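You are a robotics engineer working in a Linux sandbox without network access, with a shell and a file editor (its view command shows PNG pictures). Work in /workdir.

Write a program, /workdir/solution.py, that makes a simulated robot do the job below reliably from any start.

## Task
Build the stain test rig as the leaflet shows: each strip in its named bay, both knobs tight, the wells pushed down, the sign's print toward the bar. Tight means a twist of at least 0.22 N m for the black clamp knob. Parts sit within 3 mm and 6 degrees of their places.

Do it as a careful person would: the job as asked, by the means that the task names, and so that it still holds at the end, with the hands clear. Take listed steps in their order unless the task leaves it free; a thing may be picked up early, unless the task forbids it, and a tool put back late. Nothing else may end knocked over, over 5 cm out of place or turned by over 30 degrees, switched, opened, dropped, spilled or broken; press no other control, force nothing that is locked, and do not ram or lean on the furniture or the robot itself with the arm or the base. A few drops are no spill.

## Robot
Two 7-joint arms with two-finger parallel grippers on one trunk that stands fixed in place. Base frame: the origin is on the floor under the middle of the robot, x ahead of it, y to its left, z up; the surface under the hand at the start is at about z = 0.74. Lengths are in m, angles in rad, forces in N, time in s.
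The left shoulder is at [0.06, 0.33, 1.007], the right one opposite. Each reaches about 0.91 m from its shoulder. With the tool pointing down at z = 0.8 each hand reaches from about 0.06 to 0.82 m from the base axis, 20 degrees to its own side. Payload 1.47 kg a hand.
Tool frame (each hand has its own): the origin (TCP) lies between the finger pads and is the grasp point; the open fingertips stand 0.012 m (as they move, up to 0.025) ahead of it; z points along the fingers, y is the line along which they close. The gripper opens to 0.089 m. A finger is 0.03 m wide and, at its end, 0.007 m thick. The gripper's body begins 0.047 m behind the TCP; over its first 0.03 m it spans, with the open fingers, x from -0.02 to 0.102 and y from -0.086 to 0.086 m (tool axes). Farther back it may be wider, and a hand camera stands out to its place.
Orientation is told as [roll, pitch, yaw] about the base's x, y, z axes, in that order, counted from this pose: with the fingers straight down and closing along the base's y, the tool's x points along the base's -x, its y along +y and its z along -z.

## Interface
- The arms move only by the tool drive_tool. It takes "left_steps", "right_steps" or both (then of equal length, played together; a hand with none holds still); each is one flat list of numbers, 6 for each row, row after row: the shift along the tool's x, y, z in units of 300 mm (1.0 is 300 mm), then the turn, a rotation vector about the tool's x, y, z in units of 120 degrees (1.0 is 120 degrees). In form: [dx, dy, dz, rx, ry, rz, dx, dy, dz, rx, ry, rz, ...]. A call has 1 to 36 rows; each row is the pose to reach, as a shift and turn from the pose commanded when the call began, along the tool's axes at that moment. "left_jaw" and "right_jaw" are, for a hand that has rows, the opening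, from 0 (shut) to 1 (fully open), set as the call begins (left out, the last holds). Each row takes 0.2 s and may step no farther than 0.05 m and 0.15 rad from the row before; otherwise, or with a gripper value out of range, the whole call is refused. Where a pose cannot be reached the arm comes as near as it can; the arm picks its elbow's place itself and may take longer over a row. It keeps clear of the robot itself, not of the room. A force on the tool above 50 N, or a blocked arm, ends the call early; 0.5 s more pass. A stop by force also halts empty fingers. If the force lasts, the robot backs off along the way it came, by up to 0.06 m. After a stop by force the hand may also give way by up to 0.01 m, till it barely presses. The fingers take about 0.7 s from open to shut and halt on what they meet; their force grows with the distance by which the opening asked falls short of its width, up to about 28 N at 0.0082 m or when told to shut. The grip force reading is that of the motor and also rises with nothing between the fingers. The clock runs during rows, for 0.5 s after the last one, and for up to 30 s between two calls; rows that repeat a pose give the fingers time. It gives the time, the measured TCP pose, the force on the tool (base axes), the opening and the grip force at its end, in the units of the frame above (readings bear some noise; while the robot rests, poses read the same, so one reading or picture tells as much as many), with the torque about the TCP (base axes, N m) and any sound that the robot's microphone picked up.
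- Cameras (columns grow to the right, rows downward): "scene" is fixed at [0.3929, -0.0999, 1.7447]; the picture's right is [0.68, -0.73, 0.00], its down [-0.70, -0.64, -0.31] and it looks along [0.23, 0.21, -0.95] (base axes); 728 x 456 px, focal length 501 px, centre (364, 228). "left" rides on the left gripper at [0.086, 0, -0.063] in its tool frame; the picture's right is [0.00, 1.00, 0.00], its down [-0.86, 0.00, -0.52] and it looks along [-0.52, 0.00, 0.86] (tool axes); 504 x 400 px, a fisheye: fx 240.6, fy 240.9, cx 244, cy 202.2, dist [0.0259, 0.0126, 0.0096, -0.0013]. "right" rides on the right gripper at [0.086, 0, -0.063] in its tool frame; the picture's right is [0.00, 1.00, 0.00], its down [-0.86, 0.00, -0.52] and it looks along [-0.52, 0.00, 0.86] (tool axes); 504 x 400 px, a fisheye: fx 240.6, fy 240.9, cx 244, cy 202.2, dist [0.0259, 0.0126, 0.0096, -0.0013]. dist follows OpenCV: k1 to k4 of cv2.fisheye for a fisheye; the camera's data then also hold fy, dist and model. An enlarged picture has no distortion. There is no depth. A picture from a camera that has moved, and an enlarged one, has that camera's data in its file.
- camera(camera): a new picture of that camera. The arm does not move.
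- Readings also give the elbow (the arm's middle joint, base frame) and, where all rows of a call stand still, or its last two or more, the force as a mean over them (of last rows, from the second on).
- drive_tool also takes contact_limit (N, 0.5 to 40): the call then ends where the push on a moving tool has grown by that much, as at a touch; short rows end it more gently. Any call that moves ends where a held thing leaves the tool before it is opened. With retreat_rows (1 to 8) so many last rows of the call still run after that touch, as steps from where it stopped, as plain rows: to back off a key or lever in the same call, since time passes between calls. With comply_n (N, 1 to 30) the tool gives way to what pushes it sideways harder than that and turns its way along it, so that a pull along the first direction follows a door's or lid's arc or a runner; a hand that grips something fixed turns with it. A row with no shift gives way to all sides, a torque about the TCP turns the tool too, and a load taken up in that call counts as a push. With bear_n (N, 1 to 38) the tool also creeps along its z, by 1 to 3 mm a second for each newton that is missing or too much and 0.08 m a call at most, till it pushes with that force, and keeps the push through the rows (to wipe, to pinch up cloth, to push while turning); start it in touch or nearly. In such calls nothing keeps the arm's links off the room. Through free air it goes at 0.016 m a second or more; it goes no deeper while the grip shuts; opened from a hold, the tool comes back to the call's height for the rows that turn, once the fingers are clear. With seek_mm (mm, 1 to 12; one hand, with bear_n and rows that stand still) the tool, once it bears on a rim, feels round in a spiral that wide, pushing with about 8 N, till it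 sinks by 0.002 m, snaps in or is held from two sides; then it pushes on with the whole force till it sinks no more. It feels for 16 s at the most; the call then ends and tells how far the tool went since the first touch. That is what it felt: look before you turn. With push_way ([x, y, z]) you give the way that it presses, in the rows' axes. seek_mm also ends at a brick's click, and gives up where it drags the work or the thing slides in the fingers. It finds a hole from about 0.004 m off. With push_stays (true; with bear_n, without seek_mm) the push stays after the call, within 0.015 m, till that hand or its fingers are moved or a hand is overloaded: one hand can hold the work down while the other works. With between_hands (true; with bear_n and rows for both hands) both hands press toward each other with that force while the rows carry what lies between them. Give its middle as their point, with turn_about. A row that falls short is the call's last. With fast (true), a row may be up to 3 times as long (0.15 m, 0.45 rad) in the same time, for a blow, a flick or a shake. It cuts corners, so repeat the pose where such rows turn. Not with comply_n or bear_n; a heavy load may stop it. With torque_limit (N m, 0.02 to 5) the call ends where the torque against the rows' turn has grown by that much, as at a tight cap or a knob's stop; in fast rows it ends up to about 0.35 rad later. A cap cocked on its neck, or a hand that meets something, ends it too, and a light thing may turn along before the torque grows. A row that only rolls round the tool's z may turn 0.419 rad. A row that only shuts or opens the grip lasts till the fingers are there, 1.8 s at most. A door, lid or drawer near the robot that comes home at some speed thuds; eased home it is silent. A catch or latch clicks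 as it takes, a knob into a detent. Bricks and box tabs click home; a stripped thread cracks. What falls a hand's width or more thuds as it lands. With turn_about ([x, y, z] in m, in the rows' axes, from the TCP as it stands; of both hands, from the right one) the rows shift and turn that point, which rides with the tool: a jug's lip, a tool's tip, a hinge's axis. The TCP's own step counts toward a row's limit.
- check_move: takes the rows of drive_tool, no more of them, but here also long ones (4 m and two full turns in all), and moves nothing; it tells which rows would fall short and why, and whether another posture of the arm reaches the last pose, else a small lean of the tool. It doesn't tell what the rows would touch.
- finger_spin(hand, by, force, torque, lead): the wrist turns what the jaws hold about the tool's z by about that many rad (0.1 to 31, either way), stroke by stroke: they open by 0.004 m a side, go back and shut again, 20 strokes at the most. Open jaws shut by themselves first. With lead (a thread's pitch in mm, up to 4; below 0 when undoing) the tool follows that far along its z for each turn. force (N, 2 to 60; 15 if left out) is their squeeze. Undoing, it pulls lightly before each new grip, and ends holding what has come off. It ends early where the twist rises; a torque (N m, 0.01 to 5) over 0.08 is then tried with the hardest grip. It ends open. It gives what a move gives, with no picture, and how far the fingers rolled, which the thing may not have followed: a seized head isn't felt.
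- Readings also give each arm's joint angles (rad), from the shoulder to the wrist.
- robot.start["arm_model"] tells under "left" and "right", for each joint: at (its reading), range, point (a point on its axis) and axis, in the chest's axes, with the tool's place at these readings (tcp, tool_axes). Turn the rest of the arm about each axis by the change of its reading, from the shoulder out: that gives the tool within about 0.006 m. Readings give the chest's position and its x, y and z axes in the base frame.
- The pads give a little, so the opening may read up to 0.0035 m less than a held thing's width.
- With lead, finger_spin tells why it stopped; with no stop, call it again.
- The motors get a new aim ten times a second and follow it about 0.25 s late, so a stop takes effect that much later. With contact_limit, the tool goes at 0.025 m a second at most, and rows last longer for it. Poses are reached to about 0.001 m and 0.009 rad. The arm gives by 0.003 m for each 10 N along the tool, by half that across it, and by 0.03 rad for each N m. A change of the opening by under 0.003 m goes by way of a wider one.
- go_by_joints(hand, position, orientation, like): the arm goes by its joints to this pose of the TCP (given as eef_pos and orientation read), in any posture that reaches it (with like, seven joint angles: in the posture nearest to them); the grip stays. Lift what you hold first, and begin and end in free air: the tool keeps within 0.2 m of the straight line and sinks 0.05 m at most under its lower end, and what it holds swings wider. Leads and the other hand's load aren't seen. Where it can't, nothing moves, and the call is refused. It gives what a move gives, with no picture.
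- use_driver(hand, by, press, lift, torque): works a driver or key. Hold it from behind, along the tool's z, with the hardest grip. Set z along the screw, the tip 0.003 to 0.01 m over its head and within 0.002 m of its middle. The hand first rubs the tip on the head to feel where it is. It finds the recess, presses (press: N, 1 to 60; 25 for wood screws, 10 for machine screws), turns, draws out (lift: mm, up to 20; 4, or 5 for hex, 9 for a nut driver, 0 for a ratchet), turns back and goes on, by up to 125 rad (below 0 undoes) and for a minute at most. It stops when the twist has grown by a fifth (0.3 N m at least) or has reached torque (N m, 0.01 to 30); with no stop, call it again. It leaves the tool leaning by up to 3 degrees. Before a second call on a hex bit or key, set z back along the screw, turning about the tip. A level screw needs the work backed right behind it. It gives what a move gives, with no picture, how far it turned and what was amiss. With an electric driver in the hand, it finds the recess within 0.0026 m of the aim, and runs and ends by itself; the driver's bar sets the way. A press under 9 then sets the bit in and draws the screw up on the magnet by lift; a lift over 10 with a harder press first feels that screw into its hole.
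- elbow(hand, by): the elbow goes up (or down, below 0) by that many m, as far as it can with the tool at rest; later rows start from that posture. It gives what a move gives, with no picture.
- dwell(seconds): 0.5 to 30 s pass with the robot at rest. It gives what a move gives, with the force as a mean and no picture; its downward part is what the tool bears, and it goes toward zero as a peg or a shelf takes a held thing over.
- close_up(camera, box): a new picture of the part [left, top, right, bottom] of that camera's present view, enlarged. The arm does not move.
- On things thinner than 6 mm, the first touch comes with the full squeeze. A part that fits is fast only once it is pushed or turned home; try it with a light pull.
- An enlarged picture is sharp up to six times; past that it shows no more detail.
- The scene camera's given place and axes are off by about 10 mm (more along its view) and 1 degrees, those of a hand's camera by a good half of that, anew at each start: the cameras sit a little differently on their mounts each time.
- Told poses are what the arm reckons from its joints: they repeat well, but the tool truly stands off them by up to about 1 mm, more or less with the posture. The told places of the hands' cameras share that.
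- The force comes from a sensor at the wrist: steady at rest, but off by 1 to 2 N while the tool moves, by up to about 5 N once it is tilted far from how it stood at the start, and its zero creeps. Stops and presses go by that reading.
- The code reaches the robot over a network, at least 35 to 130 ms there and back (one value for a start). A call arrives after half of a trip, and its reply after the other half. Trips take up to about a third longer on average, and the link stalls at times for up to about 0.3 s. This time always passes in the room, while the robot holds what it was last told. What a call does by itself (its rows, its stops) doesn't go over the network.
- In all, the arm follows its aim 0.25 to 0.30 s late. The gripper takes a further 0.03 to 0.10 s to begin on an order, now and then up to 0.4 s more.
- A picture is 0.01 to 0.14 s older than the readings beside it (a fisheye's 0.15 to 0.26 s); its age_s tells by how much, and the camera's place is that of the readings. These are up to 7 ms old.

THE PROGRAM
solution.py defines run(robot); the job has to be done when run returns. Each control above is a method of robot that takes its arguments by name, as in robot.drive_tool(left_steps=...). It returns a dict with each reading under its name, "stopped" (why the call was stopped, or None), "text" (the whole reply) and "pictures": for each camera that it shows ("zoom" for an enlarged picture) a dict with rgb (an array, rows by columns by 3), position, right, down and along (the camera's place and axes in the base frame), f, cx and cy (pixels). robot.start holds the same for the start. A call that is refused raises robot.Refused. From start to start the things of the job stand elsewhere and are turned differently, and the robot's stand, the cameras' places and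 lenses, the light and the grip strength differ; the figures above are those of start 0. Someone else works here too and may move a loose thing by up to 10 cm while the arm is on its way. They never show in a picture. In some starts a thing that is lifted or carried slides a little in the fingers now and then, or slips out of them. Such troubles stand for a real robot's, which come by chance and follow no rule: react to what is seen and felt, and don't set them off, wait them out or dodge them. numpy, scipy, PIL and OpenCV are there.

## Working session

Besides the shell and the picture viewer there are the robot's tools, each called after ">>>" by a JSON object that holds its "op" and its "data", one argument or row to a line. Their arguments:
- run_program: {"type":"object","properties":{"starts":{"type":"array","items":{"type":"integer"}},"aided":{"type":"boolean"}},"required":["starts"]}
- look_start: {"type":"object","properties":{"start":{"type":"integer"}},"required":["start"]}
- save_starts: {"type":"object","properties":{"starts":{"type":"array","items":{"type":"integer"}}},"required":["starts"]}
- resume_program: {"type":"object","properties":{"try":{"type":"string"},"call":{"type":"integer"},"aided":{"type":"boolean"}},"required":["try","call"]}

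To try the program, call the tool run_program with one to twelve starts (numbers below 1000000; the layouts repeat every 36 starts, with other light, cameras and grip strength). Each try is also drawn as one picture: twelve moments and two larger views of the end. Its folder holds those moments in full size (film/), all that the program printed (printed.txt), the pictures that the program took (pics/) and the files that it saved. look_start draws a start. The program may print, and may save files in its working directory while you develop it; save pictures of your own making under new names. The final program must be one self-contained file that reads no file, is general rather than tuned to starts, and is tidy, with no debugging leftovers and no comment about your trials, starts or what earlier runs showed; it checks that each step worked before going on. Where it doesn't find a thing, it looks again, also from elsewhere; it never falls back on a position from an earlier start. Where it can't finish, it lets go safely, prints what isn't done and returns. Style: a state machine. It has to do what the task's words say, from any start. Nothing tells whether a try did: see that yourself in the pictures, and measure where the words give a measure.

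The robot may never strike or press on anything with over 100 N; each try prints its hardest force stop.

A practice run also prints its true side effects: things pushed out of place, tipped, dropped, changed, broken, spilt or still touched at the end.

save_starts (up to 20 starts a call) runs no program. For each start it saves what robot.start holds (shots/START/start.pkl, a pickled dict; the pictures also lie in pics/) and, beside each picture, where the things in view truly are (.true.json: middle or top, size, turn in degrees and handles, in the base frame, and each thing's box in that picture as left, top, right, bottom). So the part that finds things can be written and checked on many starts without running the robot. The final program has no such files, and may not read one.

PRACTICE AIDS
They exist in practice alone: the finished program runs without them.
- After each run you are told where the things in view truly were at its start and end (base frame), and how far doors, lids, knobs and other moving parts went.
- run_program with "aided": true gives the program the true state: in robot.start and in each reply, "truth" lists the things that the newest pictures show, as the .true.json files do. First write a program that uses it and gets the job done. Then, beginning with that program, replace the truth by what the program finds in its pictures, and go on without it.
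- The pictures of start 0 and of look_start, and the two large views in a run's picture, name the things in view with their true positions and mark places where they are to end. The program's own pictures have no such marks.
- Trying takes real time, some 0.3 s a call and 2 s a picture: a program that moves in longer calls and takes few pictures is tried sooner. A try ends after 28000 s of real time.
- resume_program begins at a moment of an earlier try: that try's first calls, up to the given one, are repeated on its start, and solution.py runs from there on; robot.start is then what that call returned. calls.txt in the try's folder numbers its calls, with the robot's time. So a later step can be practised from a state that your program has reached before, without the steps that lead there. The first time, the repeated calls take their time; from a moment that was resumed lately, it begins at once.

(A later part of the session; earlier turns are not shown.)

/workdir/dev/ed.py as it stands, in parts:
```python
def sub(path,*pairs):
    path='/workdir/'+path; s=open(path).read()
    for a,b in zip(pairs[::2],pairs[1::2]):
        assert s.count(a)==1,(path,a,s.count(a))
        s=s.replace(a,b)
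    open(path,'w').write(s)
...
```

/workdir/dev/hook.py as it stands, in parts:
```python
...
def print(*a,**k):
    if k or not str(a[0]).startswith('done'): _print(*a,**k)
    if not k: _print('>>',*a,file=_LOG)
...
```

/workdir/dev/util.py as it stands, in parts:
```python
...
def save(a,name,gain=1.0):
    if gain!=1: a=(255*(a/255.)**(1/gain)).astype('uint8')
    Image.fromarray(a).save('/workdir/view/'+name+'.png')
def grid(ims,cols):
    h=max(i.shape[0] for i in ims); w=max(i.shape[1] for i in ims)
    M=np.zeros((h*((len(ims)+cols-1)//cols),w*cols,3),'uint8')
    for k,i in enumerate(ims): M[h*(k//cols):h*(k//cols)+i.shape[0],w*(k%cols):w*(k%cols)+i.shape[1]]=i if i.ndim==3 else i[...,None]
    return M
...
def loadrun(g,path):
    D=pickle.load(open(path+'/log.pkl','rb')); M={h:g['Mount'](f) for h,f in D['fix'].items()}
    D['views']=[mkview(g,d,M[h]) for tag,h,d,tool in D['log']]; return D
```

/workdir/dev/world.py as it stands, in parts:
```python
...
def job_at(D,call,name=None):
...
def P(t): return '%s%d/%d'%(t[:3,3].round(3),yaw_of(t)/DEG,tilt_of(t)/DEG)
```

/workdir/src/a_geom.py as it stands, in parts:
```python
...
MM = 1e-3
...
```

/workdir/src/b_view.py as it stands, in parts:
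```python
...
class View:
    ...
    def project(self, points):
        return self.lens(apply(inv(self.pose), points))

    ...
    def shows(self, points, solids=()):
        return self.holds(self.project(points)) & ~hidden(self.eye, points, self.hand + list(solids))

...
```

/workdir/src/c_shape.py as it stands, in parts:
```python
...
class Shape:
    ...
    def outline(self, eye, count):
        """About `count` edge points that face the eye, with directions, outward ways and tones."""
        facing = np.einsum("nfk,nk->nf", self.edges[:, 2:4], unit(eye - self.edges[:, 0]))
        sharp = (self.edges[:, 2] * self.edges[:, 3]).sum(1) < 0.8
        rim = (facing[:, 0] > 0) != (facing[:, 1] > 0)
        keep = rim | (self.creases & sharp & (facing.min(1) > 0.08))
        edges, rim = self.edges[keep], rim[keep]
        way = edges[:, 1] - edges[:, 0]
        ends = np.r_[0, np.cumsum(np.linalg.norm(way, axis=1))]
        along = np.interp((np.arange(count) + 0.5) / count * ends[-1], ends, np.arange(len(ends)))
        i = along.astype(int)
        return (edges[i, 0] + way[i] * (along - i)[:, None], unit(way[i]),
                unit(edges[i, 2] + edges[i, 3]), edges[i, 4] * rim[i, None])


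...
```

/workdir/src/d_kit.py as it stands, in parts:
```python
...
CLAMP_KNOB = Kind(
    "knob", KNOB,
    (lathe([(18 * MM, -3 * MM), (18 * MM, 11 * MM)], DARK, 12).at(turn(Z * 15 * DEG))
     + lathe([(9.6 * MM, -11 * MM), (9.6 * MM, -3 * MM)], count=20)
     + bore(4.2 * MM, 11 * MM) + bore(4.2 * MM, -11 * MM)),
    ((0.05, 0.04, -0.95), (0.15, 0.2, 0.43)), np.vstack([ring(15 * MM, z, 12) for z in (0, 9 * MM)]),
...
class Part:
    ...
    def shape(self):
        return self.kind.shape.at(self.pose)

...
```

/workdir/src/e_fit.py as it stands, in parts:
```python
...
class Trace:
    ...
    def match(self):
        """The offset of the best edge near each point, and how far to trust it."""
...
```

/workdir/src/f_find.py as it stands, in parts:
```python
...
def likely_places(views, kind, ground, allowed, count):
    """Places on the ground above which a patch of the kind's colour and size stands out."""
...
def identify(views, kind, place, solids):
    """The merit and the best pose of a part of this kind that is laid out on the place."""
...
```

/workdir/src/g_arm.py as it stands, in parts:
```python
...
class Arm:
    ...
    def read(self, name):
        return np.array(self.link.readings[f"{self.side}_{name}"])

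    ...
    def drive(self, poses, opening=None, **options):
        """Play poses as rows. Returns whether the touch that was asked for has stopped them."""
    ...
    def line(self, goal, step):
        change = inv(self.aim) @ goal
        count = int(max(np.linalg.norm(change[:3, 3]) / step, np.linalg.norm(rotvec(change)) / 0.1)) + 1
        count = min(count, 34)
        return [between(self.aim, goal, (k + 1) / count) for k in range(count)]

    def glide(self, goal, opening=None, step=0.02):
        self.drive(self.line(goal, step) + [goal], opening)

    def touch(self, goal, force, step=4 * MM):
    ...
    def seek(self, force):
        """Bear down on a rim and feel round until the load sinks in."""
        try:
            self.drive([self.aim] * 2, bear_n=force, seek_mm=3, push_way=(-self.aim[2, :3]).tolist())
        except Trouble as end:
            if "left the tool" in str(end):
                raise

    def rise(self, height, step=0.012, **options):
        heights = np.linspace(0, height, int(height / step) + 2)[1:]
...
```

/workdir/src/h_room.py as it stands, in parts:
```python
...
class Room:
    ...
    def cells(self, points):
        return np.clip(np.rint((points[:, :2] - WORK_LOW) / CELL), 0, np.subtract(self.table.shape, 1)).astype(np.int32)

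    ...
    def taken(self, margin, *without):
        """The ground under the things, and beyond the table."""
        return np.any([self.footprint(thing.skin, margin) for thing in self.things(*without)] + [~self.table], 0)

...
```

```bash
cd /workdir && cat dev/ed.py dev/hook.py dev/stress.py dev/rlib.py dev/world.py dev/sum.py dev/util.py dev/x14.py; ls runs
```

```text
def sub(path,*pairs):
    path='/workdir/'+path; s=open(path).read()
    for a,b in zip(pairs[::2],pairs[1::2]):
        assert s.count(a)==1,(path,a,s.count(a))
        s=s.replace(a,b)
    open(path,'w').write(s)
def cut(path,start,end,new):
    path='/workdir/'+path; s=open(path).read(); assert s.count(start)==1,(start,s.count(start)); i=s.index(start); j=s.index(end,i+1) if end else len(s)
    open(path,'w').write(s[:i]+new+s[j:])

# ---- dev hook
import pickle,time,sys,copy,traceback
np.set_printoptions(precision=4,suppress=True,linewidth=220)
_LOG=open('trace.txt','w'); _VIEWS=[]; _J=[]; _STATES=[]; _N=[0]
def _w(*a): print(*a,file=_LOG,flush=True)
_print=print
def print(*a,**k):
    if k or not str(a[0]).startswith('done'): _print(*a,**k)
    if not k: _print('>>',*a,file=_LOG)
_look=Arm.look
def _look2(self,points=None):
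    v=_look(self,points); v.n=len(_VIEWS); d={k:x for k,x in v.__dict__.items() if k not in('mount','likenesses')}
    d['rgb']=cv2.imencode('.png',v.rgb)[1]; _VIEWS.append((sys._getframe(2).f_code.co_name,self.side,d,self.tool)); return v
Arm.look=_look2
_fit=fit
def fit(views,shape,guess,doubt,solids=(),count=300):
    f=_fit(views,shape,guess,doubt,solids,count); fr=sys._getframe(1)
    while fr.f_code.co_name.startswith('<'): fr=fr.f_back
    if 'self' in fr.f_locals and isinstance(fr.f_locals['self'],Job) or fr.f_code.co_name=='pin_down':
        d=inv(guess)@f.pose; n=[k.name for k in NEEDED if k.shape is shape]
        _w('    fit',fr.f_code.co_name,n[0] if n else 'rig','v',[v.n for v in views],'sup %.2f seen %.2f'%(f.support,f.seen),(d[:3,3]*1e3).round(1),(rotvec(d)/DEG).round(1))
    return f
def _P(t): return '%s%d/%d'%(t[:3,3].round(3),yaw_of(t)/DEG,tilt_of(t)/DEG)
_ff=find_fallen
def find_fallen(*a):
    r=_ff(*a); _w('    fallen',*['%.2f%s'%(f.support,_P(f.pose)) for f in r[:3]]); return r
_call=Link.call
def _call2(self,control,**a):
    r=_call(self,control,**a); _N[0]+=1
    if r.get('stopped') or r.get('heard') or control=='finger_spin':
        h=_J[0].arm.side; _w('    call',_N[0],control,'t',r.get('clock'),str(r.get('stopped'))[:70],'HEARD %s'%r['heard'] if r.get('heard') else '',r.get('fingers rolled',''),r.get(h+'_eef_pos'),r.get(h+'_wrist_force'),r.get(h+'_grip_width'))
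    return r
Link.call=_call2
def _wrap(name):
    f=getattr(Job,name)
    def g(self):
        _J[:]=[self]; t=time.process_time(); room=self.room; _w(name.upper(),'call',_N[0],'view',len(_VIEWS),self.arm.side,self.arm.tool[:3,3],self.arm.opening)
        _STATES.append((name,_N[0],len(_VIEWS),dict(wall=room.wall_y,fixtures=[(k.name,p.pose) for k,p in room.fixtures.items()],parts=[(p.kind.name,p.pose,p.built_in,p.sure) for p in room.parts],part=room.parts.index(self.part) if self.part in room.parts else None,side=self.arm.side,maps=np.packbits([room.table,room.bare,room.clutter]) if name in('choose','search') else None,last=self.last_seen,lookouts=list(self.lookouts),step=self.steps.index(self.step),truth=self.arm.link.readings.get('truth'),load=self.arm.load and self.arm.load.pose,tool=self.arm.tool)))
        r=f(self)
        if name=='survey': _w('    wall %.3f'%room.wall_y,'rig',_P(room.rig),*[p.kind.name[:5]+_P(p.pose)+'?'*(not p.sure) for p in room.parts if not p.built_in],'cpu %.0f'%(time.process_time()-t))
        if name=='examine': _w('    ->',_P(self.part.pose),'sure' if self.part.sure and self.part in room.parts else 'MISTAKEN')
        if name=='choose' and r is State.APPROACH: m=self.move; _w('    plan',m.arm.side,('relay' if self.gripped_squarely else 'pinch') if self.relaying else '','slants %.0f %.0f'%(slant(m.start@m.hold)/DEG,slant(m.end@m.hold)/DEG),'open %.0f cost %.2f'%(m.opening*1e3,m.cost),_P(m.start),_P(m.end),'cpu %.1f'%(time.process_time()-t))
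        return r
    setattr(Job,name,g)
for _s in State:
    if _s is not State.END: _wrap(_s.name.lower())
def _dump(j,robot): pickle.dump(dict(log=_VIEWS,states=_STATES,start={k:v for k,v in robot.start.items()},truth=None,fix={a.side:a.mount.fix for a in j.arms}),open('log.pkl','wb'))
def run(robot):
    j=Job(robot)
    try: j.run()
    finally: _dump(j,robot)

# ---- dev: open the jaws on the way, to practise the recoveries
_carry=Job.carry; _DICE=[]; _SEEN=set(); _choose=Job.choose; _LOST=[]
_ODDS={TEST_SIGN:.7,CLAMP_KNOB:.3,STAIN_WELL:.3,CLAMP_BAR:.3}
def _carry2(j):
    a=j.arm
    if not _DICE: _DICE.append(np.random.default_rng(int(j.room.rig[0,3]*1e5)))
    dice=_DICE[0]
    if j.step not in _SEEN:
        _SEEN.add(j.step)
        if dice.uniform()<_ODDS.get(j.kind,.2):
            s=float(np.clip(dice.uniform(-.3,1.25),0,1)); a.travel(a.cruising(a.aim)); end=a.cruising(j.move.end@j.move.hold)
            q0=a.read('joint angles'); q1=a.posture(end,q0)
            if s>0: a.travel(a.cruising(shift(z=-.03)@a.forward(q0+(q1-q0)*s)[0]))
            a.jaws(a.opening+.006); raise Trouble('TEST DROP at %.2f'%s)
    return _carry(j)
Job.carry=_carry2
def _choose2(j):
    try: return _choose(j)
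    except Trouble:
        _LOST.append(j.step)
        if _LOST.count(j.step)>0: j.step.setbacks=99
        raise
    finally:
        if _N[0]>1000: j.step.setbacks=99
Job.choose=_choose2

# ---- dev: restore a Job from a logged run
def restore(robot,path,call):
    D=pickle.load(open('/workdir/runs/'+path+'/log.pkl','rb'))
    class R:
        def __getattr__(s,k): return getattr(robot,k)
    r=R(); r.start=D['start']; j=Job(r); _J[:]=[j]
    link=j.arm.link; link.call('dwell',seconds=0.5)
    for a in j.arms: a.aim=a.tool; a.mount.fix=D['fix'][a.side]; a.mount.calibrated=True
    S=[s for s in D['states'] if s[1]<=call]; d=S[-1][3]; room=j.room
    K={k.name:k for k in [*NEEDED,BASE,LEAFLET,BAR_REST,SIGN_STAND]}
    room.wall_y=d['wall']; room.fixtures={K[n]:Part(K[n],p) for n,p in d['fixtures']}
    room.parts=[Part(K[n],*p) for n,*p in d['parts']]
    m=[s[3]['maps'] for s in S if s[3]['maps'] is not None][-1]
    room.table,room.bare,room.clutter=np.unpackbits(m)[:3*room.bare.size].reshape(3,*room.bare.shape).astype(bool)
    j.arms.sort(key=lambda a:a.side!=d['side']); j.last_seen=d['last']; j.lookouts=d['lookouts']
    for st in j.steps:
        for p in room.parts:
            if p.built_in and p.kind is st.kind and apart(p.pose,room.rig@st.place)<.01: st.part=p
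    j.step=j.steps[d['step']]; j.part=None if d['part'] is None else room.parts[d['part']]
    return j
def until(j,state,stop):
    while state not in stop: state=getattr(j,state.name.lower())()
    return state
def show(a,tag):
    R=a.link.readings
    ex=[l for l in R['text'].split('\n') if not l.startswith(('left','right','chest','clock','taken')) and 'times;' not in l]
    print(tag,'t',R['clock'],a.tool[:3,3],'F',a.read('wrist_force'),'w',a.opening,*[e[:260] for e in ex])
def tr(a,n): print('   true',[(t['centre'],t['yaw'],t.get('tilt')) for t in a.link.readings['truth'] if n in t['name']])
def go_on(j,robot,state):
    sv=Job.survey
    def first(self): Job.survey=sv; return state
    Job.survey=first
    try: j.run()
    finally: _dump(j,robot)
from util import *
import types,time
g=load_src('abcdefghij'); globals().update({k:v for k,v in g.items() if k not in('grid','__name__','__builtins__')})
K={k.name:k for k in [*NEEDED,BASE,LEAFLET,BAR_REST,SIGN_STAND]}
def job_at(D,call,name=None):
    j=Job(types.SimpleNamespace(start=D['start']))
    S=[s for s in D['states'] if s[1]<=call]
    while name and S[-1][0]!=name: S.pop()
    d=S[-1][3]; room=j.room
    room.wall_y=d['wall']; room.fixtures={K[n]:Part(K[n],p) for n,p in d['fixtures']}
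    room.parts=[Part(K[n],*p) for n,*p in d['parts']]
    m=[s[3]['maps'] for s in S if s[3]['maps'] is not None][-1]
    room.table,room.bare,room.clutter=np.unpackbits(m)[:3*room.bare.size].reshape(3,*room.bare.shape).astype(bool)
    j.arms.sort(key=lambda a:a.side!=d['side'])
    j.step=j.steps[d['step']]; j.part=None if d['part'] is None else room.parts[d['part']]
    return j
def P(t): return '%s%d/%d'%(t[:3,3].round(3),yaw_of(t)/DEG,tilt_of(t)/DEG)
import sys,glob,re,collections
for p in sorted((p for a in sys.argv[1:] for p in glob.glob(f'/workdir/runs/{a}*')),key=lambda p:(p[:18],int(p.split('start')[1]))):
    try: L=open(p+'/trace.txt').read().split('\n')
    except FileNotFoundError: continue
    o=[];n=0;sp=[];ex=''
    for l in L:
        if l.startswith('SEAT'): n+=1
        if l.startswith('SEARCH'): ex+='s'
        if l.startswith('SURVEY'): ex+='V'
        if 'MISTAKEN' in l: ex+='m'
        if l.startswith('    plan'): ex+=l.split()[1][0].upper()+('y' if 'relay' in l else 'p' if 'pinch' in l else '')
        if 'finger_spin' in l and l.startswith('    call'): m=re.search(r' (-?[\d.]+) \[',l); sp.append('%.1f%s'%(float(m[1]),'*' if 'twist' in l else ''))
        if l.startswith('>> done'):
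            o.append(l.split()[2][:2]+':'+ex+str(n)+('(%.0f '%sum(float(s.strip('*')) for s in sp[:-2])+' '.join(sp[-2:])+')' if sp else '')); n=0; sp=[]; ex=''
    print(p.split('/')[-1],*o,ex)
import sys,json,pickle,glob,os
sys.path.insert(0,'/workdir/dev')
import numpy as np, cv2
from PIL import Image
np.set_printoptions(precision=4,suppress=True,linewidth=170)
def load_src(names):
    g={}
    exec(''.join(open(f).read() for n in names for f in sorted(glob.glob(f'/workdir/src/{n}_*.py'))),g)
    return g
def pic(path):
    d=json.load(open(path.replace('.png','.json'))); d['rgb']=np.asarray(Image.open(path).convert('RGB')); return d
def ortho(v,T,xr,yr,res,z=0.0):
    """x to the right, y up, in frame T"""
    xs=np.arange(xr[0],xr[1],res); ys=np.arange(yr[1],yr[0],-res)
    G=np.stack(list(np.meshgrid(xs,ys))+[np.full((len(ys),len(xs)),z)],-1)
    uv=v.project(G@T[:3,:3].T+T[:3,3]).astype(np.float32)
    return cv2.remap(v.rgb,uv[...,0],uv[...,1],cv2.INTER_CUBIC)
def save(a,name,gain=1.0):
    if gain!=1: a=(255*(a/255.)**(1/gain)).astype('uint8')
    Image.fromarray(a).save('/workdir/view/'+name+'.png')
def grid(ims,cols):
    h=max(i.shape[0] for i in ims); w=max(i.shape[1] for i in ims)
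    M=np.zeros((h*((len(ims)+cols-1)//cols),w*cols,3),'uint8')
    for k,i in enumerate(ims): M[h*(k//cols):h*(k//cols)+i.shape[0],w*(k%cols):w*(k%cols)+i.shape[1]]=i if i.ndim==3 else i[...,None]
    return M
def overlay(g,v,shape,T,sc=1,gain=1.3,col=(0,255,0),im=None,n=500,solids=()):
    if im is None: im=cv2.resize((255*(v.rgb/255.)**(1/gain)).astype('uint8'),None,fx=sc,fy=sc,interpolation=cv2.INTER_CUBIC)
    P=g['apply'](T,shape.outline(g['apply'](g['inv'](T),v.eye),n)[0])
    P=P[v.shows(P,shape.at(T).solids+list(solids))]
    for p in v.project(P):
        x,y=((p+.5)*sc).astype(int); im[y,x]=col
    return im
def mkview(g,d,mount):
    v=g['View'].__new__(g['View']); v.__dict__.update({k:x for k,x in d.items() if k not in('tint','clear')}); v.mount=mount; v.likenesses={}
    if v.rgb.ndim<3: v.rgb=cv2.imdecode(v.rgb,cv2.IMREAD_UNCHANGED)
    return v
def loadlog(g,path):
    D=pickle.load(open(path+'/log.pkl','rb')); M={h:g['Mount'](f) for h,f in D['fix'].items()}
    return [(tag,h,mkview(g,d,M[h]),tool) for tag,h,d,tool in D['log']],D['truth']
def loadrun(g,path):
    D=pickle.load(open(path+'/log.pkl','rb')); M={h:g['Mount'](f) for h,f in D['fix'].items()}
    D['views']=[mkview(g,d,M[h]) for tag,h,d,tool in D['log']]; return D

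_jw=Arm.jaws
def _jw2(self,o):
    _jw(self,o); _w('    jaws',o,self.opening,self.read('wrist_force'),self.read('grip_force'),self.tool[2,3])
Arm.jaws=_jw2
def run(robot):
    j=restore(robot,'017_start6',362); a=j.arm
    D=pickle.load(open('/workdir/runs/017_start6/log.pkl','rb')); d=[s for s in D['states'] if s[1]==362 and s[0]=='carry'][0][3]
    a.load=Part(TEST_SIGN,d['load'])
    a.glide(shift(-.04,.0,-.02)@a.aim@turn(X*.45)); j.let_go(); a.jaws(.06); a.rise(.07); j.forget(); go_on(j,robot,State.SEARCH)
003_start1
004_start2
005_start2
006_start0
006_start1
006_start15
006_start3
007_start2
008_start2
009_start2
010_start2
011_start0
011_start1
011_start2
011_start3
012_start1
013_start1
014_start10
014_start11
014_start4
014_start5
014_start6
014_start7
014_start8
014_start9
015_start0
015_start1
015_start2
016_start2
017_start10
017_start11
017_start4
017_start5
017_start6
017_start7
017_start8
017_start9
018_start8
019_start6
020_start6
021_start6
022_start11
022_start12
022_start13
022_start14
022_start15
022_start16
022_start17
022_start18
022_start19
022_start20
022_start21
022_start22
```

```bash
cd /workdir && python - <<'E'
import sys; sys.path.insert(0,'dev')
from ed import *
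sub('src/c_shape.py','''        along = np.interp((np.arange(count) + 0.5) / count * ends[-1], ends, np.arange(len(ends)))
''','''        shares = (np.arange(count if len(edges) else 0) + 0.5) / count
        along = np.interp(shares * ends[-1], ends, np.arange(len(ends)))
''')
sub('src/g_arm.py','''    def glide(self, goal, opening=None, step=0.02):
        self.drive(self.line(goal, step) + [goal], opening)
''','''    def glide(self, goal, step=0.02):
        """Go straight through free air."""
        self.drive(self.line(goal, step) + [goal])
        if np.linalg.norm((self.tool - goal)[:3, 3]) > 2 * MM:
            self.aim = self.tool
            self.drive(self.line(goal, step) + [goal])
''','''            if "left the tool" in str(end):
                raise
''','''            if "left the tool" in str(end):
                raise
        self.aim = self.tool
''')
E
grep -n "glide(" src/*.py
python - <<'E'
import re,glob,collections,numpy as np
S=collections.defaultdict(list)
for p in glob.glob('/workdir/runs/0[12][572]_start*/trace.txt'):
    for l in open(p):
        m=re.match(r'\s+fit (\w+) (.*?) v \[.*?\] sup ([\d.]+) seen ([\d.]+)',l)
        if m and m[1] in('approach','seated','line_up','refit_rig'): S[m[1],m[2]].append(float(m[3]))
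for k,v in sorted(S.items()): v=np.sort(v); print(k,len(v),v[:12],np.median(v))
E
```

```text
src/g_arm.py:232:    def glide(self, goal, step=0.02):
src/g_arm.py:349:        self.glide(goal)
src/j_job.py:356:        arm.glide(arm.raised(tool, 0.06))
src/j_job.py:361:            arm.glide(shift(z=tip_depth(move.grip.width) - tip_depth(move.opening) - 0.5 * MM) @ arm.aim)
src/j_job.py:393:        arm.glide(shift(z=max(0.0, (arm.aim - hover)[2, 3])) @ hover)
src/j_job.py:399:        arm.glide(shift(z=kind.entry - stop + 5 * MM) @ tool, step=4 * MM)
src/j_job.py:428:            arm.glide(tool)
('approach', 'clamp bar') 27 [0.66 0.89 0.93 0.94 0.94 0.95 0.96 0.97 0.97 0.97 0.97 0.97] 0.98
('approach', 'composite strip') 27 [0.74 0.75 0.76 0.77 0.78 0.78 0.8  0.84 0.85 0.88 0.88 0.88] 0.89
('approach', 'knob') 57 [0.62 0.73 0.78 0.8  0.81 0.82 0.83 0.84 0.85 0.87 0.88 0.89] 0.93
('approach', 'pine strip') 28 [0.77 0.8  0.82 0.83 0.86 0.86 0.87 0.87 0.87 0.87 0.87 0.88] 0.9
('approach', 'plastic strip') 30 [0.76 0.78 0.81 0.81 0.81 0.82 0.82 0.84 0.85 0.87 0.93 0.93] 0.94
('approach', 'sign') 51 [0.96 0.97 1.   1.   1.   1.   1.   1.   1.   1.   1.   1.  ] 1.0
('approach', 'well') 77 [0.05 0.77 0.8  0.81 0.85 0.86 0.91 0.91 0.91 0.91 0.91 0.91] 0.93
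('line_up', 'clamp bar') 209 [0.17 0.17 0.18 0.18 0.18 0.18 0.18 0.18 0.19 0.19 0.19 0.19] 0.95
('refit_rig', 'rig') 971 [0.53 0.53 0.54 0.54 0.55 0.56 0.56 0.56 0.57 0.58 0.58 0.58] 0.79
('seated', 'clamp bar') 35 [0.64 0.73 0.76 0.79 0.81 0.82 0.84 0.84 0.84 0.84 0.84 0.84] 0.91
('seated', 'composite strip') 37 [0.58 0.62 0.62 0.66 0.67 0.68 0.69 0.72 0.75 0.75 0.76 0.76] 0.89
('seated', 'knob') 69 [0.56 0.7  0.72 0.72 0.73 0.74 0.76 0.78 0.78 0.78 0.78 0.79] 0.84
('seated', 'pine strip') 36 [0.63 0.71 0.73 0.73 0.73 0.73 0.74 0.75 0.76 0.79 0.8  0.8 ] 0.975
('seated', 'plastic strip') 37 [0.62 0.65 0.66 0.69 0.7  0.73 0.75 0.76 0.78 0.79 0.8  0.81] 0.93
('seated', 'sign') 27 [0.81 0.89 0.94 0.95 0.97 0.99 0.99 0.99 0.99 0.99 1.   1.  ] 1.0
('seated', 'well') 96 [0.41 0.57 0.65 0.67 0.77 0.77 0.8  0.82 0.83 0.84 0.85 0.86] 0.98
```

```bash
cd /workdir && for s in 21 18 14; do echo == $s; grep -n "wall\|^SEARCH\|fallen\|>>\|->" runs/022_start$s/trace.txt | grep -v done | cut -c1-260 | tail -32; done
```

```text
== 21
2:    wall 0.588 rig [0.601 0.032 0.755]-90/0 clamp[0.736 0.007 0.757]-92/0 sign[0.605 0.298 0.782]54/179? plast[0.443 0.221 0.752]63/0 pine [0.614 0.424 0.752]52/1 compo[0.452 0.34  0.753]-4/0 well[ 0.518 -0.208  0.759]66/0 well[ 0.752 -0.407  0.759]67/0 well
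8:>> plastic strip in its bay, grasp: the fingers closed to 0 mm
10:SEARCH call 56 view 15 left [0.4445 0.2213 0.7734] 0.0079
11:    fallen 0.85[0.39  0.273 0.751]-118/0 0.85[0.389 0.273 0.751]61/0 0.49[0.392 0.273 0.768]61/19
16:    -> [0.39  0.273 0.752]-118/0 sure
134:    -> [ 0.633 -0.479  0.751]158/0 MISTAKEN
136:SEARCH call 231 view 65 right [ 0.633  -0.4788  0.8457] 0.0884
137:    fallen 0.49[0.533 0.126 0.782]90/95 0.48[0.53  0.112 0.786]125/52 0.48[0.529 0.108 0.779]93/56
139:SEARCH call 243 view 68 left [0.4446 0.2214 0.9302] 0.0887
140:    fallen 0.54[0.549 0.102 0.755]78/111 0.48[0.534 0.118 0.785]95/72 0.47[0.531 0.128 0.787]91/77
145:    -> [0.549 0.102 0.755]78/111 MISTAKEN
147:SEARCH call 264 view 77 left [0.5491 0.1024 0.846 ] 0.0887
148:    fallen 0.57[0.545 0.114 0.762]81/106 0.51[0.534 0.121 0.776]74/74 0.50[0.543 0.106 0.767]91/108
153:    -> [0.545 0.114 0.762]81/106 MISTAKEN
155:SEARCH call 285 view 86 left [0.5456 0.1147 0.851 ] 0.0887
156:    fallen 0.63[0.544 0.117 0.764]85/83 0.61[0.546 0.115 0.764]80/111 0.57[0.544 0.118 0.767]91/107
161:    -> [0.532 0.125 0.785]93/81 MISTAKEN
163:SEARCH call 306 view 95 left [0.5318 0.1247 0.8734] 0.0887
164:    fallen 0.63[0.545 0.115 0.764]80/108 0.59[0.546 0.113 0.762]80/111 0.56[0.544 0.119 0.767]91/107
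166:SEARCH call 315 view 98 left [0.5098 0.2799 0.9297] 0.0887
== 18
63:SEARCH call 177 view 58 left [0.6093 0.3412 0.8893] 0.0888
64:    fallen 0.56[0.642 0.323 0.789]178/82 0.54[0.63  0.34  0.766]0/104 0.52[0.634 0.346 0.761]171/38
69:    -> [0.642 0.323 0.789]178/82 MISTAKEN
71:SEARCH call 198 view 67 left [0.6419 0.3228 0.8907] 0.0888
72:    fallen 0.64[0.629 0.339 0.76 ]167/7 0.52[0.609 0.34  0.787]14/105 0.49[0.62  0.314 0.821]81/50
74:SEARCH call 207 view 70 left [0.474  0.2739 0.9297] 0.0888
75:    fallen 0.94[0.717 0.302 0.752]-104/1 0.80[0.716 0.302 0.754]75/2 0.56[0.707 0.305 0.754]75/169
80:    -> [0.717 0.303 0.752]-103/1 sure
108:>> composite strip in its bay, carry: TEST DROP at 0.00
110:SEARCH call 269 view 87 left [0.4646 0.2891 0.8339] 0.0644
111:    fallen 0.94[0.502 0.374 0.751]-101/2 0.92[0.502 0.374 0.751]78/2 0.86[0.502 0.374 0.751]77/2
116:    -> [0.502 0.374 0.753]-101/1 sure
293:>> sign in its slot, print toward the bar, carry: TEST DROP at 0.50
295:SEARCH call 523 view 146 left [0.4889 0.3011 0.8556] 0.016
296:    fallen 0.58[0.648 0.23  0.779]24/75 0.50[0.657 0.224 0.772]-11/97 0.45[0.624 0.227 0.806]9/86
301:    -> [0.648 0.23  0.779]24/75 MISTAKEN
303:SEARCH call 546 view 155 left [0.6483 0.2295 0.8784] 0.0888
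304:    fallen 0.79[0.653 0.221 0.776]90/47 0.67[0.658 0.23  0.77 ]18/101 0.63[0.657 0.207 0.769]-9/84
309:    -> [0.657 0.207 0.769]-9/84 MISTAKEN
311:SEARCH call 567 view 164 left [0.6573 0.207  0.8694] 0.0888
312:    fallen 0.81[0.66  0.231 0.77 ]176/91 0.79[0.661 0.232 0.769]5/92 0.68[0.656 0.215 0.773]-100/130
317:    -> [0.661 0.232 0.769]5/92 MISTAKEN
319:SEARCH call 588 view 173 left [0.6612 0.2325 0.8687] 0.0888
320:    fallen 0.62[0.669 0.219 0.759]-80/45 0.61[0.659 0.224 0.771]-61/57 0.51[0.66  0.238 0.77 ]-5/87
325:    -> [0.669 0.219 0.759]-80/45 MISTAKEN
327:SEARCH call 609 view 182 left [0.6687 0.2185 0.8591] 0.0888
328:    fallen 0.63[0.663 0.215 0.765]135/115 0.56[0.661 0.211 0.767]0/87 0.55[0.656 0.219 0.772]-98/44
330:SEARCH call 618 view 185 left [0.4895 0.301  0.9303] 0.0888
331:    fallen 0.88[0.652 0.218 0.776]-92/47 0.84[0.653 0.218 0.775]-91/48 0.83[0.654 0.219 0.774]-90/48
333:SEARCH call 627 view 188 left [0.51   0.2797 0.9302] 0.0888
334:    fallen 0.43[0.495 0.683 0.756]10/145 0.35[0.491 0.674 0.773]75/95 0.33[0.514 0.674 0.774]155/52
336:SEARCH call 636 view 191 left [0.51   0.5202 0.9303] 0.0888
== 14
2:    wall 0.489 rig [ 0.475 -0.084  0.755]150/0 clamp[ 0.753 -0.182  0.757]89/0 sign[0.748 0.136 0.782]-114/0 plast[0.628 0.155 0.752]169/0 pine [0.696 0.4   0.752]159/0 compo[0.49  0.192 0.752]155/0 well[ 0.602 -0.292  0.758]117/0 well[ 0.687 -0.371  0.758]6
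70:>> clamp bar on the studs, carry: TEST DROP at 0.00
73:SEARCH call 143 view 36 right [0.5721 0.0335 0.8314] 0.0595
76:    fallen 0.37[ 0.753 -0.049  0.765]89/121 0.29[ 0.75  -0.075  0.77 ]91/122 0.28[ 0.753 -0.047  0.766]97/116
78:SEARCH call 154 view 39 right [0.5726 0.0337 0.9302] 0.0887
81:    fallen 0.34[ 0.694 -0.03   0.809]91/77 0.29[0.494 0.002 0.759]151/96 0.28[ 0.526 -0.015  0.761]150/94
83:SEARCH call 163 view 42 right [0.5101 0.0399 0.93  ] 0.0887
84:    fallen 0.62[ 0.757 -0.106  0.756]-90/1 0.61[ 0.757 -0.106  0.756]-90/1 0.52[ 0.756 -0.165  0.757]-91/8
89:    -> [ 0.757 -0.106  0.756]-90/1 MISTAKEN
91:SEARCH call 184 view 51 right [ 0.7279 -0.1152  0.9163] 0.0887
92:    fallen 0.61[ 0.757 -0.107  0.755]89/1 0.61[ 0.757 -0.107  0.755]89/0 0.47[ 0.757 -0.16   0.754]-91/9
94:SEARCH call 193 view 54 right [ 0.6744 -0.0005  0.93  ] 0.0887
96:    fallen 0.44[ 0.707 -0.202  0.784]90/47 0.41[ 0.71  -0.143  0.779]96/44 0.36[ 0.71  -0.225  0.779]88/44
98:SEARCH call 202 view 57 right [ 0.5102 -0.2003  0.9303] 0.0887
```

```bash
cd /workdir && cat > dev/s21.py <<'E'
from world import *
D=loadrun(g,'/workdir/runs/022_start21'); j=job_at(D,50,'choose'); room=j.room
print([(i,t,h) for i,(t,h,d,tool) in enumerate(D['log'][:14])])
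views=[v for v,(t,h,d,tool) in zip(D['views'],D['log'])][:6]
for p in room.parts: print(p.kind.name,P(p.pose),p.sure)
kind=CLAMP_KNOB
room.parts=[p for p in room.parts if p.kind is not kind]
pl=likely_places(views,kind,room.ground,~room.taken(0),10)
for p in pl:
    s,at=identify(views,kind,p,room.shape(p).solids); print(p,s,P(at))
k=np.array([[.439,-.011,.751]])
print([v.shows(k)[0] for v in views], room.table[tuple(room.cells(k).T)])
ims=[]
for v in views:
    im=v.rgb.copy(); x,y=v.project(k)[0].astype(int); cv2.circle(im,(x,y),25,(0,255,0),1); ims.append(im)
save(grid(ims,3),'s21')
E
python dev/s21.py
```

```text
[(0, 'survey', 'left'), (1, 'survey', 'left'), (2, 'survey', 'left'), (3, 'survey', 'right'), (4, 'survey', 'right'), (5, 'survey', 'right'), (6, 'calibrate', 'right'), (7, 'calibrate', 'right'), (8, 'calibrate', 'right'), (9, 'survey', 'right'), (10, 'calibrate', 'left'), (11, 'calibrate', 'left'), (12, 'calibrate', 'left'), (13, 'survey', 'left')]
clamp bar [0.736 0.007 0.757]-92/0 True
sign [0.605 0.298 0.782]54/179 False
plastic strip [0.443 0.221 0.752]63/0 True
pine strip [0.614 0.424 0.752]52/1 True
composite strip [0.452 0.34  0.753]-4/0 True
well [ 0.518 -0.208  0.759]66/0 True
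well [ 0.752 -0.407  0.759]67/0 True
well [ 0.495 -0.325  0.759]-93/0 True
knob [ 0.616 -0.333  0.751]173/0 True
knob [ 0.633 -0.479  0.751]158/0 False
[ 0.615 -0.335  0.74 ] 0.9196141479099679 [ 0.616 -0.333  0.751]173/0
[ 0.447 -0.008  0.74 ] 0.44019138755980863 [ 0.452 -0.008  0.751]1/0
[ 0.633 -0.482  0.74 ] 0.5044395197609463 [ 0.633 -0.479  0.751]158/0
[ 0.549 -0.473  0.74 ] 0.20201857443043858 [ 0.549 -0.465  0.751]-22/0
[0.498 0.337 0.74 ] 0.08381584014750847 [0.491 0.335 0.751]173/0
[0.69  0.007 0.74 ] 0.24269428042037333 [0.676 0.003 0.751]-25/0
[ 0.702 -0.545  0.74 ] 0.18482349675368007 [ 0.698 -0.538  0.751]-158/0
[ 0.651 -0.677  0.74 ] 0.1468209254331502 [ 0.65  -0.683  0.751]9/0
[1.002 0.337 0.74 ] 0.01723386893759651 [0.996 0.331 0.751]-163/0
[ 0.729 -0.704  0.74 ] 0.16534623363146428 [ 0.723 -0.709  0.752]-159/0
[np.True_, np.False_, np.False_, np.True_, np.False_, np.False_] [ True]
```

View /workdir/view/s21.png

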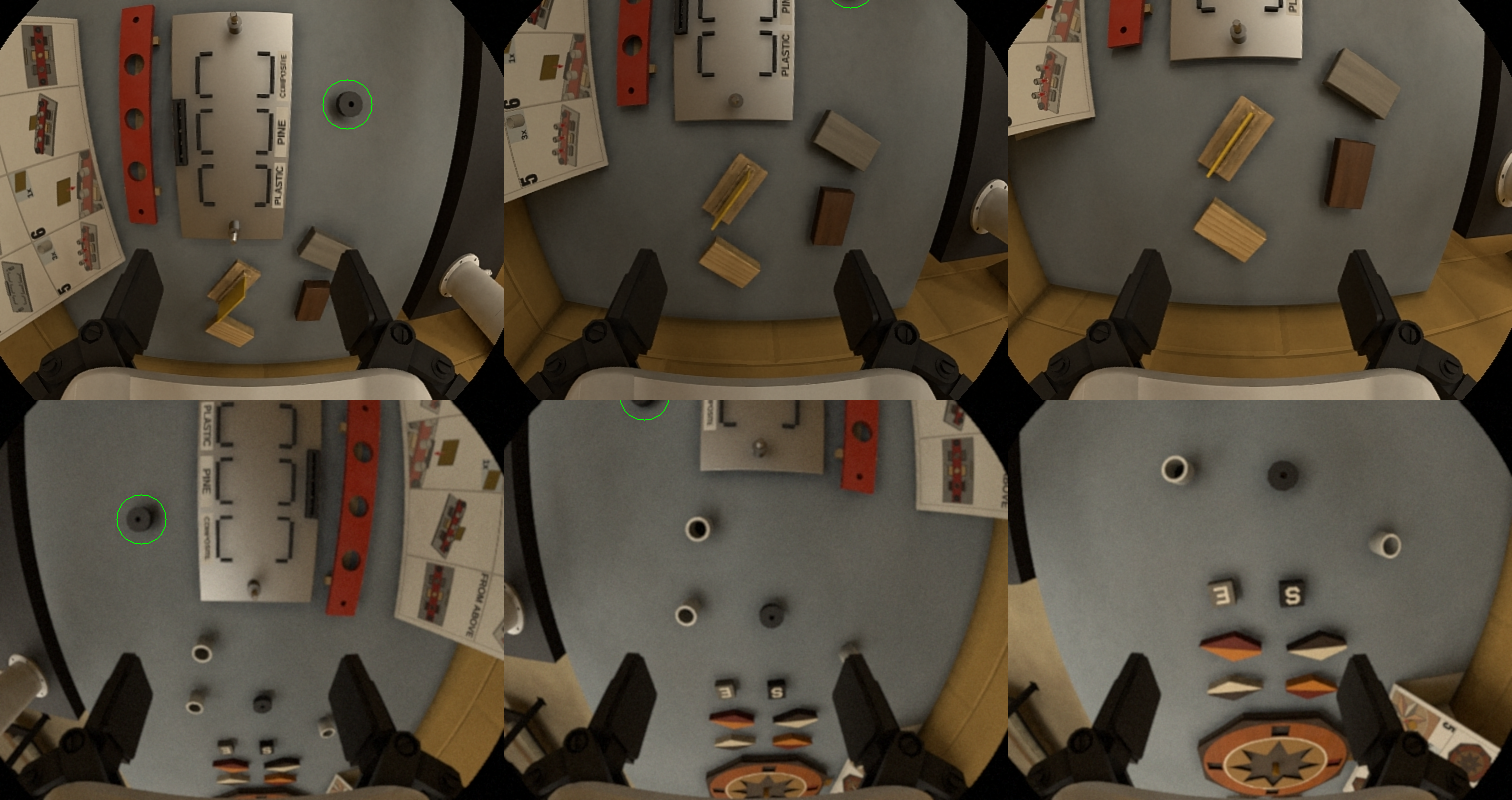

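```bash
cd /workdir && python - <<'E'
import re,glob
for p in sorted(glob.glob('/workdir/runs/0[12][57128]_start*/trace.txt')):
    L=open(p).read().split('\n')
    for i,l in enumerate(L):
        m=re.match(r'\s+plan (\w+) (\w*) ?slants (\d+) (\d+)',l)
        if m and (int(m[3])>10 or int(m[4])>10 or m[2]):
            n=0
            for k in L[i+1:]:
                if k.startswith('SEAT'): n+=1
                if k.startswith('>>') or k.startswith('    ->'): break
            kind=[x for x in L[i+1:i+6] if 'fit approach' in x]
            if p.endswith('start19/trace.txt') and m[4]=='82': continue
            print(p.split('/')[-2],m[1],m[2],m[3],m[4],kind[0].split()[2] if kind else '',n,k[:80])
E
ls shots | head -50 | tr '\n' ' '; ls shots/0 shots/0/pics
```

```text
011_start0 left relay 11 11 plastic 0 >> plastic strip in its bay, approach: the plastic strip is not where it was see
011_start3 left relay 34 33 composite 1 >> done: composite strip in its bay
017_start10 left  16 16 composite 1 >> done: composite strip in its bay
017_start10 left  16 17 sign 1 >> done: sign in its slot, print toward the bar
017_start11 left relay 11 11 clamp 0 >> clamp bar on the studs, grasp: the fingers closed to 0 mm
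017_start5 right  24 17 knob 1 >> done: knob 1 tight
017_start5 right  24 24 knob 1 >> done: knob 2 tight
017_start6 right  24 24 clamp 1 >> done: clamp bar on the studs
017_start6 left relay 40 50 sign 0     -> [0.504 0.262 0.78 ]175/89 sure
017_start6 left  50 40 sign 0 >> sign in its slot, print toward the bar, carry: go_by_joints was refused: it f
017_start6 left  50 40 sign 0 >> sign in its slot, print toward the bar, carry: go_by_joints was refused: it f
017_start6 left  50 40 sign 0 >> sign in its slot, print toward the bar, carry: go_by_joints was refused: it f
017_start6 left  50 40 sign 0 >> sign in its slot, print toward the bar, carry: go_by_joints was refused: it f
017_start6 left  50 40 sign 0 >> sign in its slot, print toward the bar, carry: go_by_joints was refused: it f
017_start6 left  50 40 sign 0 >> sign in its slot, print toward the bar, carry: go_by_joints was refused: it f
017_start6 left  50 40 sign 0 >> sign in its slot, print toward the bar, carry: go_by_joints was refused: it f
017_start6 left  50 40 sign 0 >> sign in its slot, print toward the bar, carry: go_by_joints was refused: it f
017_start6 left  50 40 sign 0 >> sign in its slot, print toward the bar, carry: stopped (left hand): the held 
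017_start6 left  50 40 sign 0 >> sign in its slot, print toward the bar, carry: stopped (left hand): the held 
017_start6 left relay 50 40 sign 0 >> sign in its slot, print toward the bar, set_down: stopped (left hand): the he
017_start6 right  50 40  0 >> sign in its slot, print toward the bar, approach: go_by_joints was refused: i
017_start6 right  50 39  0 >> sign in its slot, print toward the bar, approach: go_by_joints was refused: i
017_start6 right  50 40  0 >> sign in its slot, print toward the bar, approach: go_by_joints was refused: i
017_start6 right  50 40  0 >> sign in its slot, print toward the bar, approach: go_by_joints was refused: i
017_start6 right  50 41  0 >> sign in its slot, print toward the bar, approach: go_by_joints was refused: i
017_start6 right  50 41  0 >> sign in its slot, print toward the bar, approach: go_by_joints was refused: i
017_start6 right  50 41  0 >> sign in its slot, print toward the bar, approach: go_by_joints was refused: i
017_start6 right  50 40  0 >> sign in its slot, print toward the bar, approach: go_by_joints was refused: i
017_start6 right  50 41  0 >> sign in its slot, print toward the bar, approach: go_by_joints was refused: i
017_start6 right  50 39  0 >> sign in its slot, print toward the bar, approach: go_by_joints was refused: i
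017_start6 right  50 41  0 >> sign in its slot, print toward the bar, approach: go_by_joints was refused: i
017_start8 right  24 24 clamp 1 >> done: clamp bar on the studs
017_start8 right  16 16 knob 1 >> done: knob 2 tight
017_start8 left  16 17 sign 1 >> done: sign in its slot, print toward the bar
017_start9 left  16 16 clamp 1 >> done: clamp bar on the studs
021_start6 left relay 0 0 sign 0     -> [0.507 0.184 0.742]120/90 sure
021_start6 right relay 8 82 sign 0 >> sign in its slot, print toward the bar, search: the right arm has no clear wa
022_start11 left  16 16 clamp 0 >> clamp bar on the studs, carry: TEST DROP at 0.63
022_start11 right relay 59 32 knob 0     -> [ 0.51  -0.262  0.757]-90/89 sure
022_start11 left  50 40 knob 1 >> knob 2 tight, tighten: it turns too hard, or the strokes slip, at about 0.10 
022_start11 left relay 16 31 knob 0     -> [0.515 0.166 0.757]-178/89 sure
022_start11 left relay 19 0 knob 0     -> [0.467 0.159 0.758]58/88 sure
022_start11 left relay 25 65 knob 0     -> [0.451 0.162 0.751]149/0 sure
022_start11 right relay 20 74 well 0     -> [ 0.513 -0.124  0.758]176/0 sure
022_start11 left relay 16 4 sign 0     -> [0.504 0.215 0.742]0/90 sure
022_start11 right relay 8 82 sign 0 >> sign in its slot, print toward the bar, set_down: go_by_joints was refused: i
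022_start11 left relay 0 0  0 >> Not done: sign in its slot, print toward the bar
022_start12 left pinch 0 0 plastic 0     -> [0.452 0.07  0.752]-150/1 sure
022_start12 left  24 24 clamp 1 >> done: clamp bar on the studs
022_start13 left relay 40 40 plastic 0     -> [0.485 0.253 0.752]-150/0 sure
022_start13 left relay 32 32 pine 0     -> [0.469 0.296 0.752]59/1 sure
022_start13 left  24 24 clamp 1 >> done: clamp bar on the studs
022_start13 right relay 58 32 knob 0     -> [ 0.507 -0.269  0.757]60/90 sure
022_start13 right  50 40 knob 2 >> knob 2 tight, tighten: it turns too hard, or the strokes slip, at about 0.11 
022_start13 right relay 20 74 well 0     -> [ 0.533 -0.241  0.758]-150/0 sure
022_start13 left relay 32 36 sign 0     -> [ 0.448 -0.01   0.78 ]-175/89 sure
022_start13 left  50 40 sign 1 >> done: sign in its slot, print toward the bar
022_start14 left  16 15 pine 1 >> done: pine strip in its bay
022_start15 right  24 24 well 0 >> well down on the composite strip, carry: TEST DROP at 0.98
022_start15 right  16 41 well 1 >> done: well down on the composite strip
022_start15 left  8 13 sign 1 >> done: sign in its slot, print toward the bar
022_start16 right relay 58 32 knob 0     -> [ 0.51  -0.077  0.757]-59/89 sure
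022_start16 left  50 40 knob 1 >> done: knob 2 tight
022_start17 left  24 24 pine 1 >> done: pine strip in its bay
022_start18 left  24 24 clamp 1 >> done: clamp bar on the studs
022_start18 right  16 16 knob 1 >> done: knob 1 tight
022_start19 right  24 24 clamp 1 >> done: clamp bar on the studs
022_start19 right relay 19 74 well 0     -> [ 0.548 -0.28   0.758]-153/0 sure
022_start19 left relay 12 3 sign 0     -> [0.445 0.04  0.742]-120/90 sure
022_start19 left relay 0 0 sign 0     -> [0.441 0.067 0.742]0/90 sure
022_start19 left relay 0 0 sign 0     -> [0.441 0.061 0.742]120/90 sure
022_start20 right  24 24 well 1 >> done: well down on the composite strip
022_start20 left relay 8 8 sign 0     -> [0.529 0.22  0.742]89/90 sure
022_start20 left relay 8 82 sign 0     -> [0.479 0.219 0.77 ]120/179 sure
022_start20 left relay 50 40 sign 0     -> [0.432 0.206 0.78 ]-10/90 sure
022_start20 left  50 40 sign 1 >> done: sign in its slot, print toward the bar
022_start21 left  24 24 clamp 1 >> done: clamp bar on the studs
0 1 10 11 12 13 14 15 16 17 18 19 2 20 21 22 23 24 25 26 27 28 29 3 30 31 32 33 34 35 4 5 6 7 8 9 shots/0:
pics
start.pkl

shots/0/pics:
000_left.json
000_left.png
000_left.true.json
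000_right.json
000_right.png
000_right.true.json
000_scene.json
000_scene.png
000_scene.true.json
```

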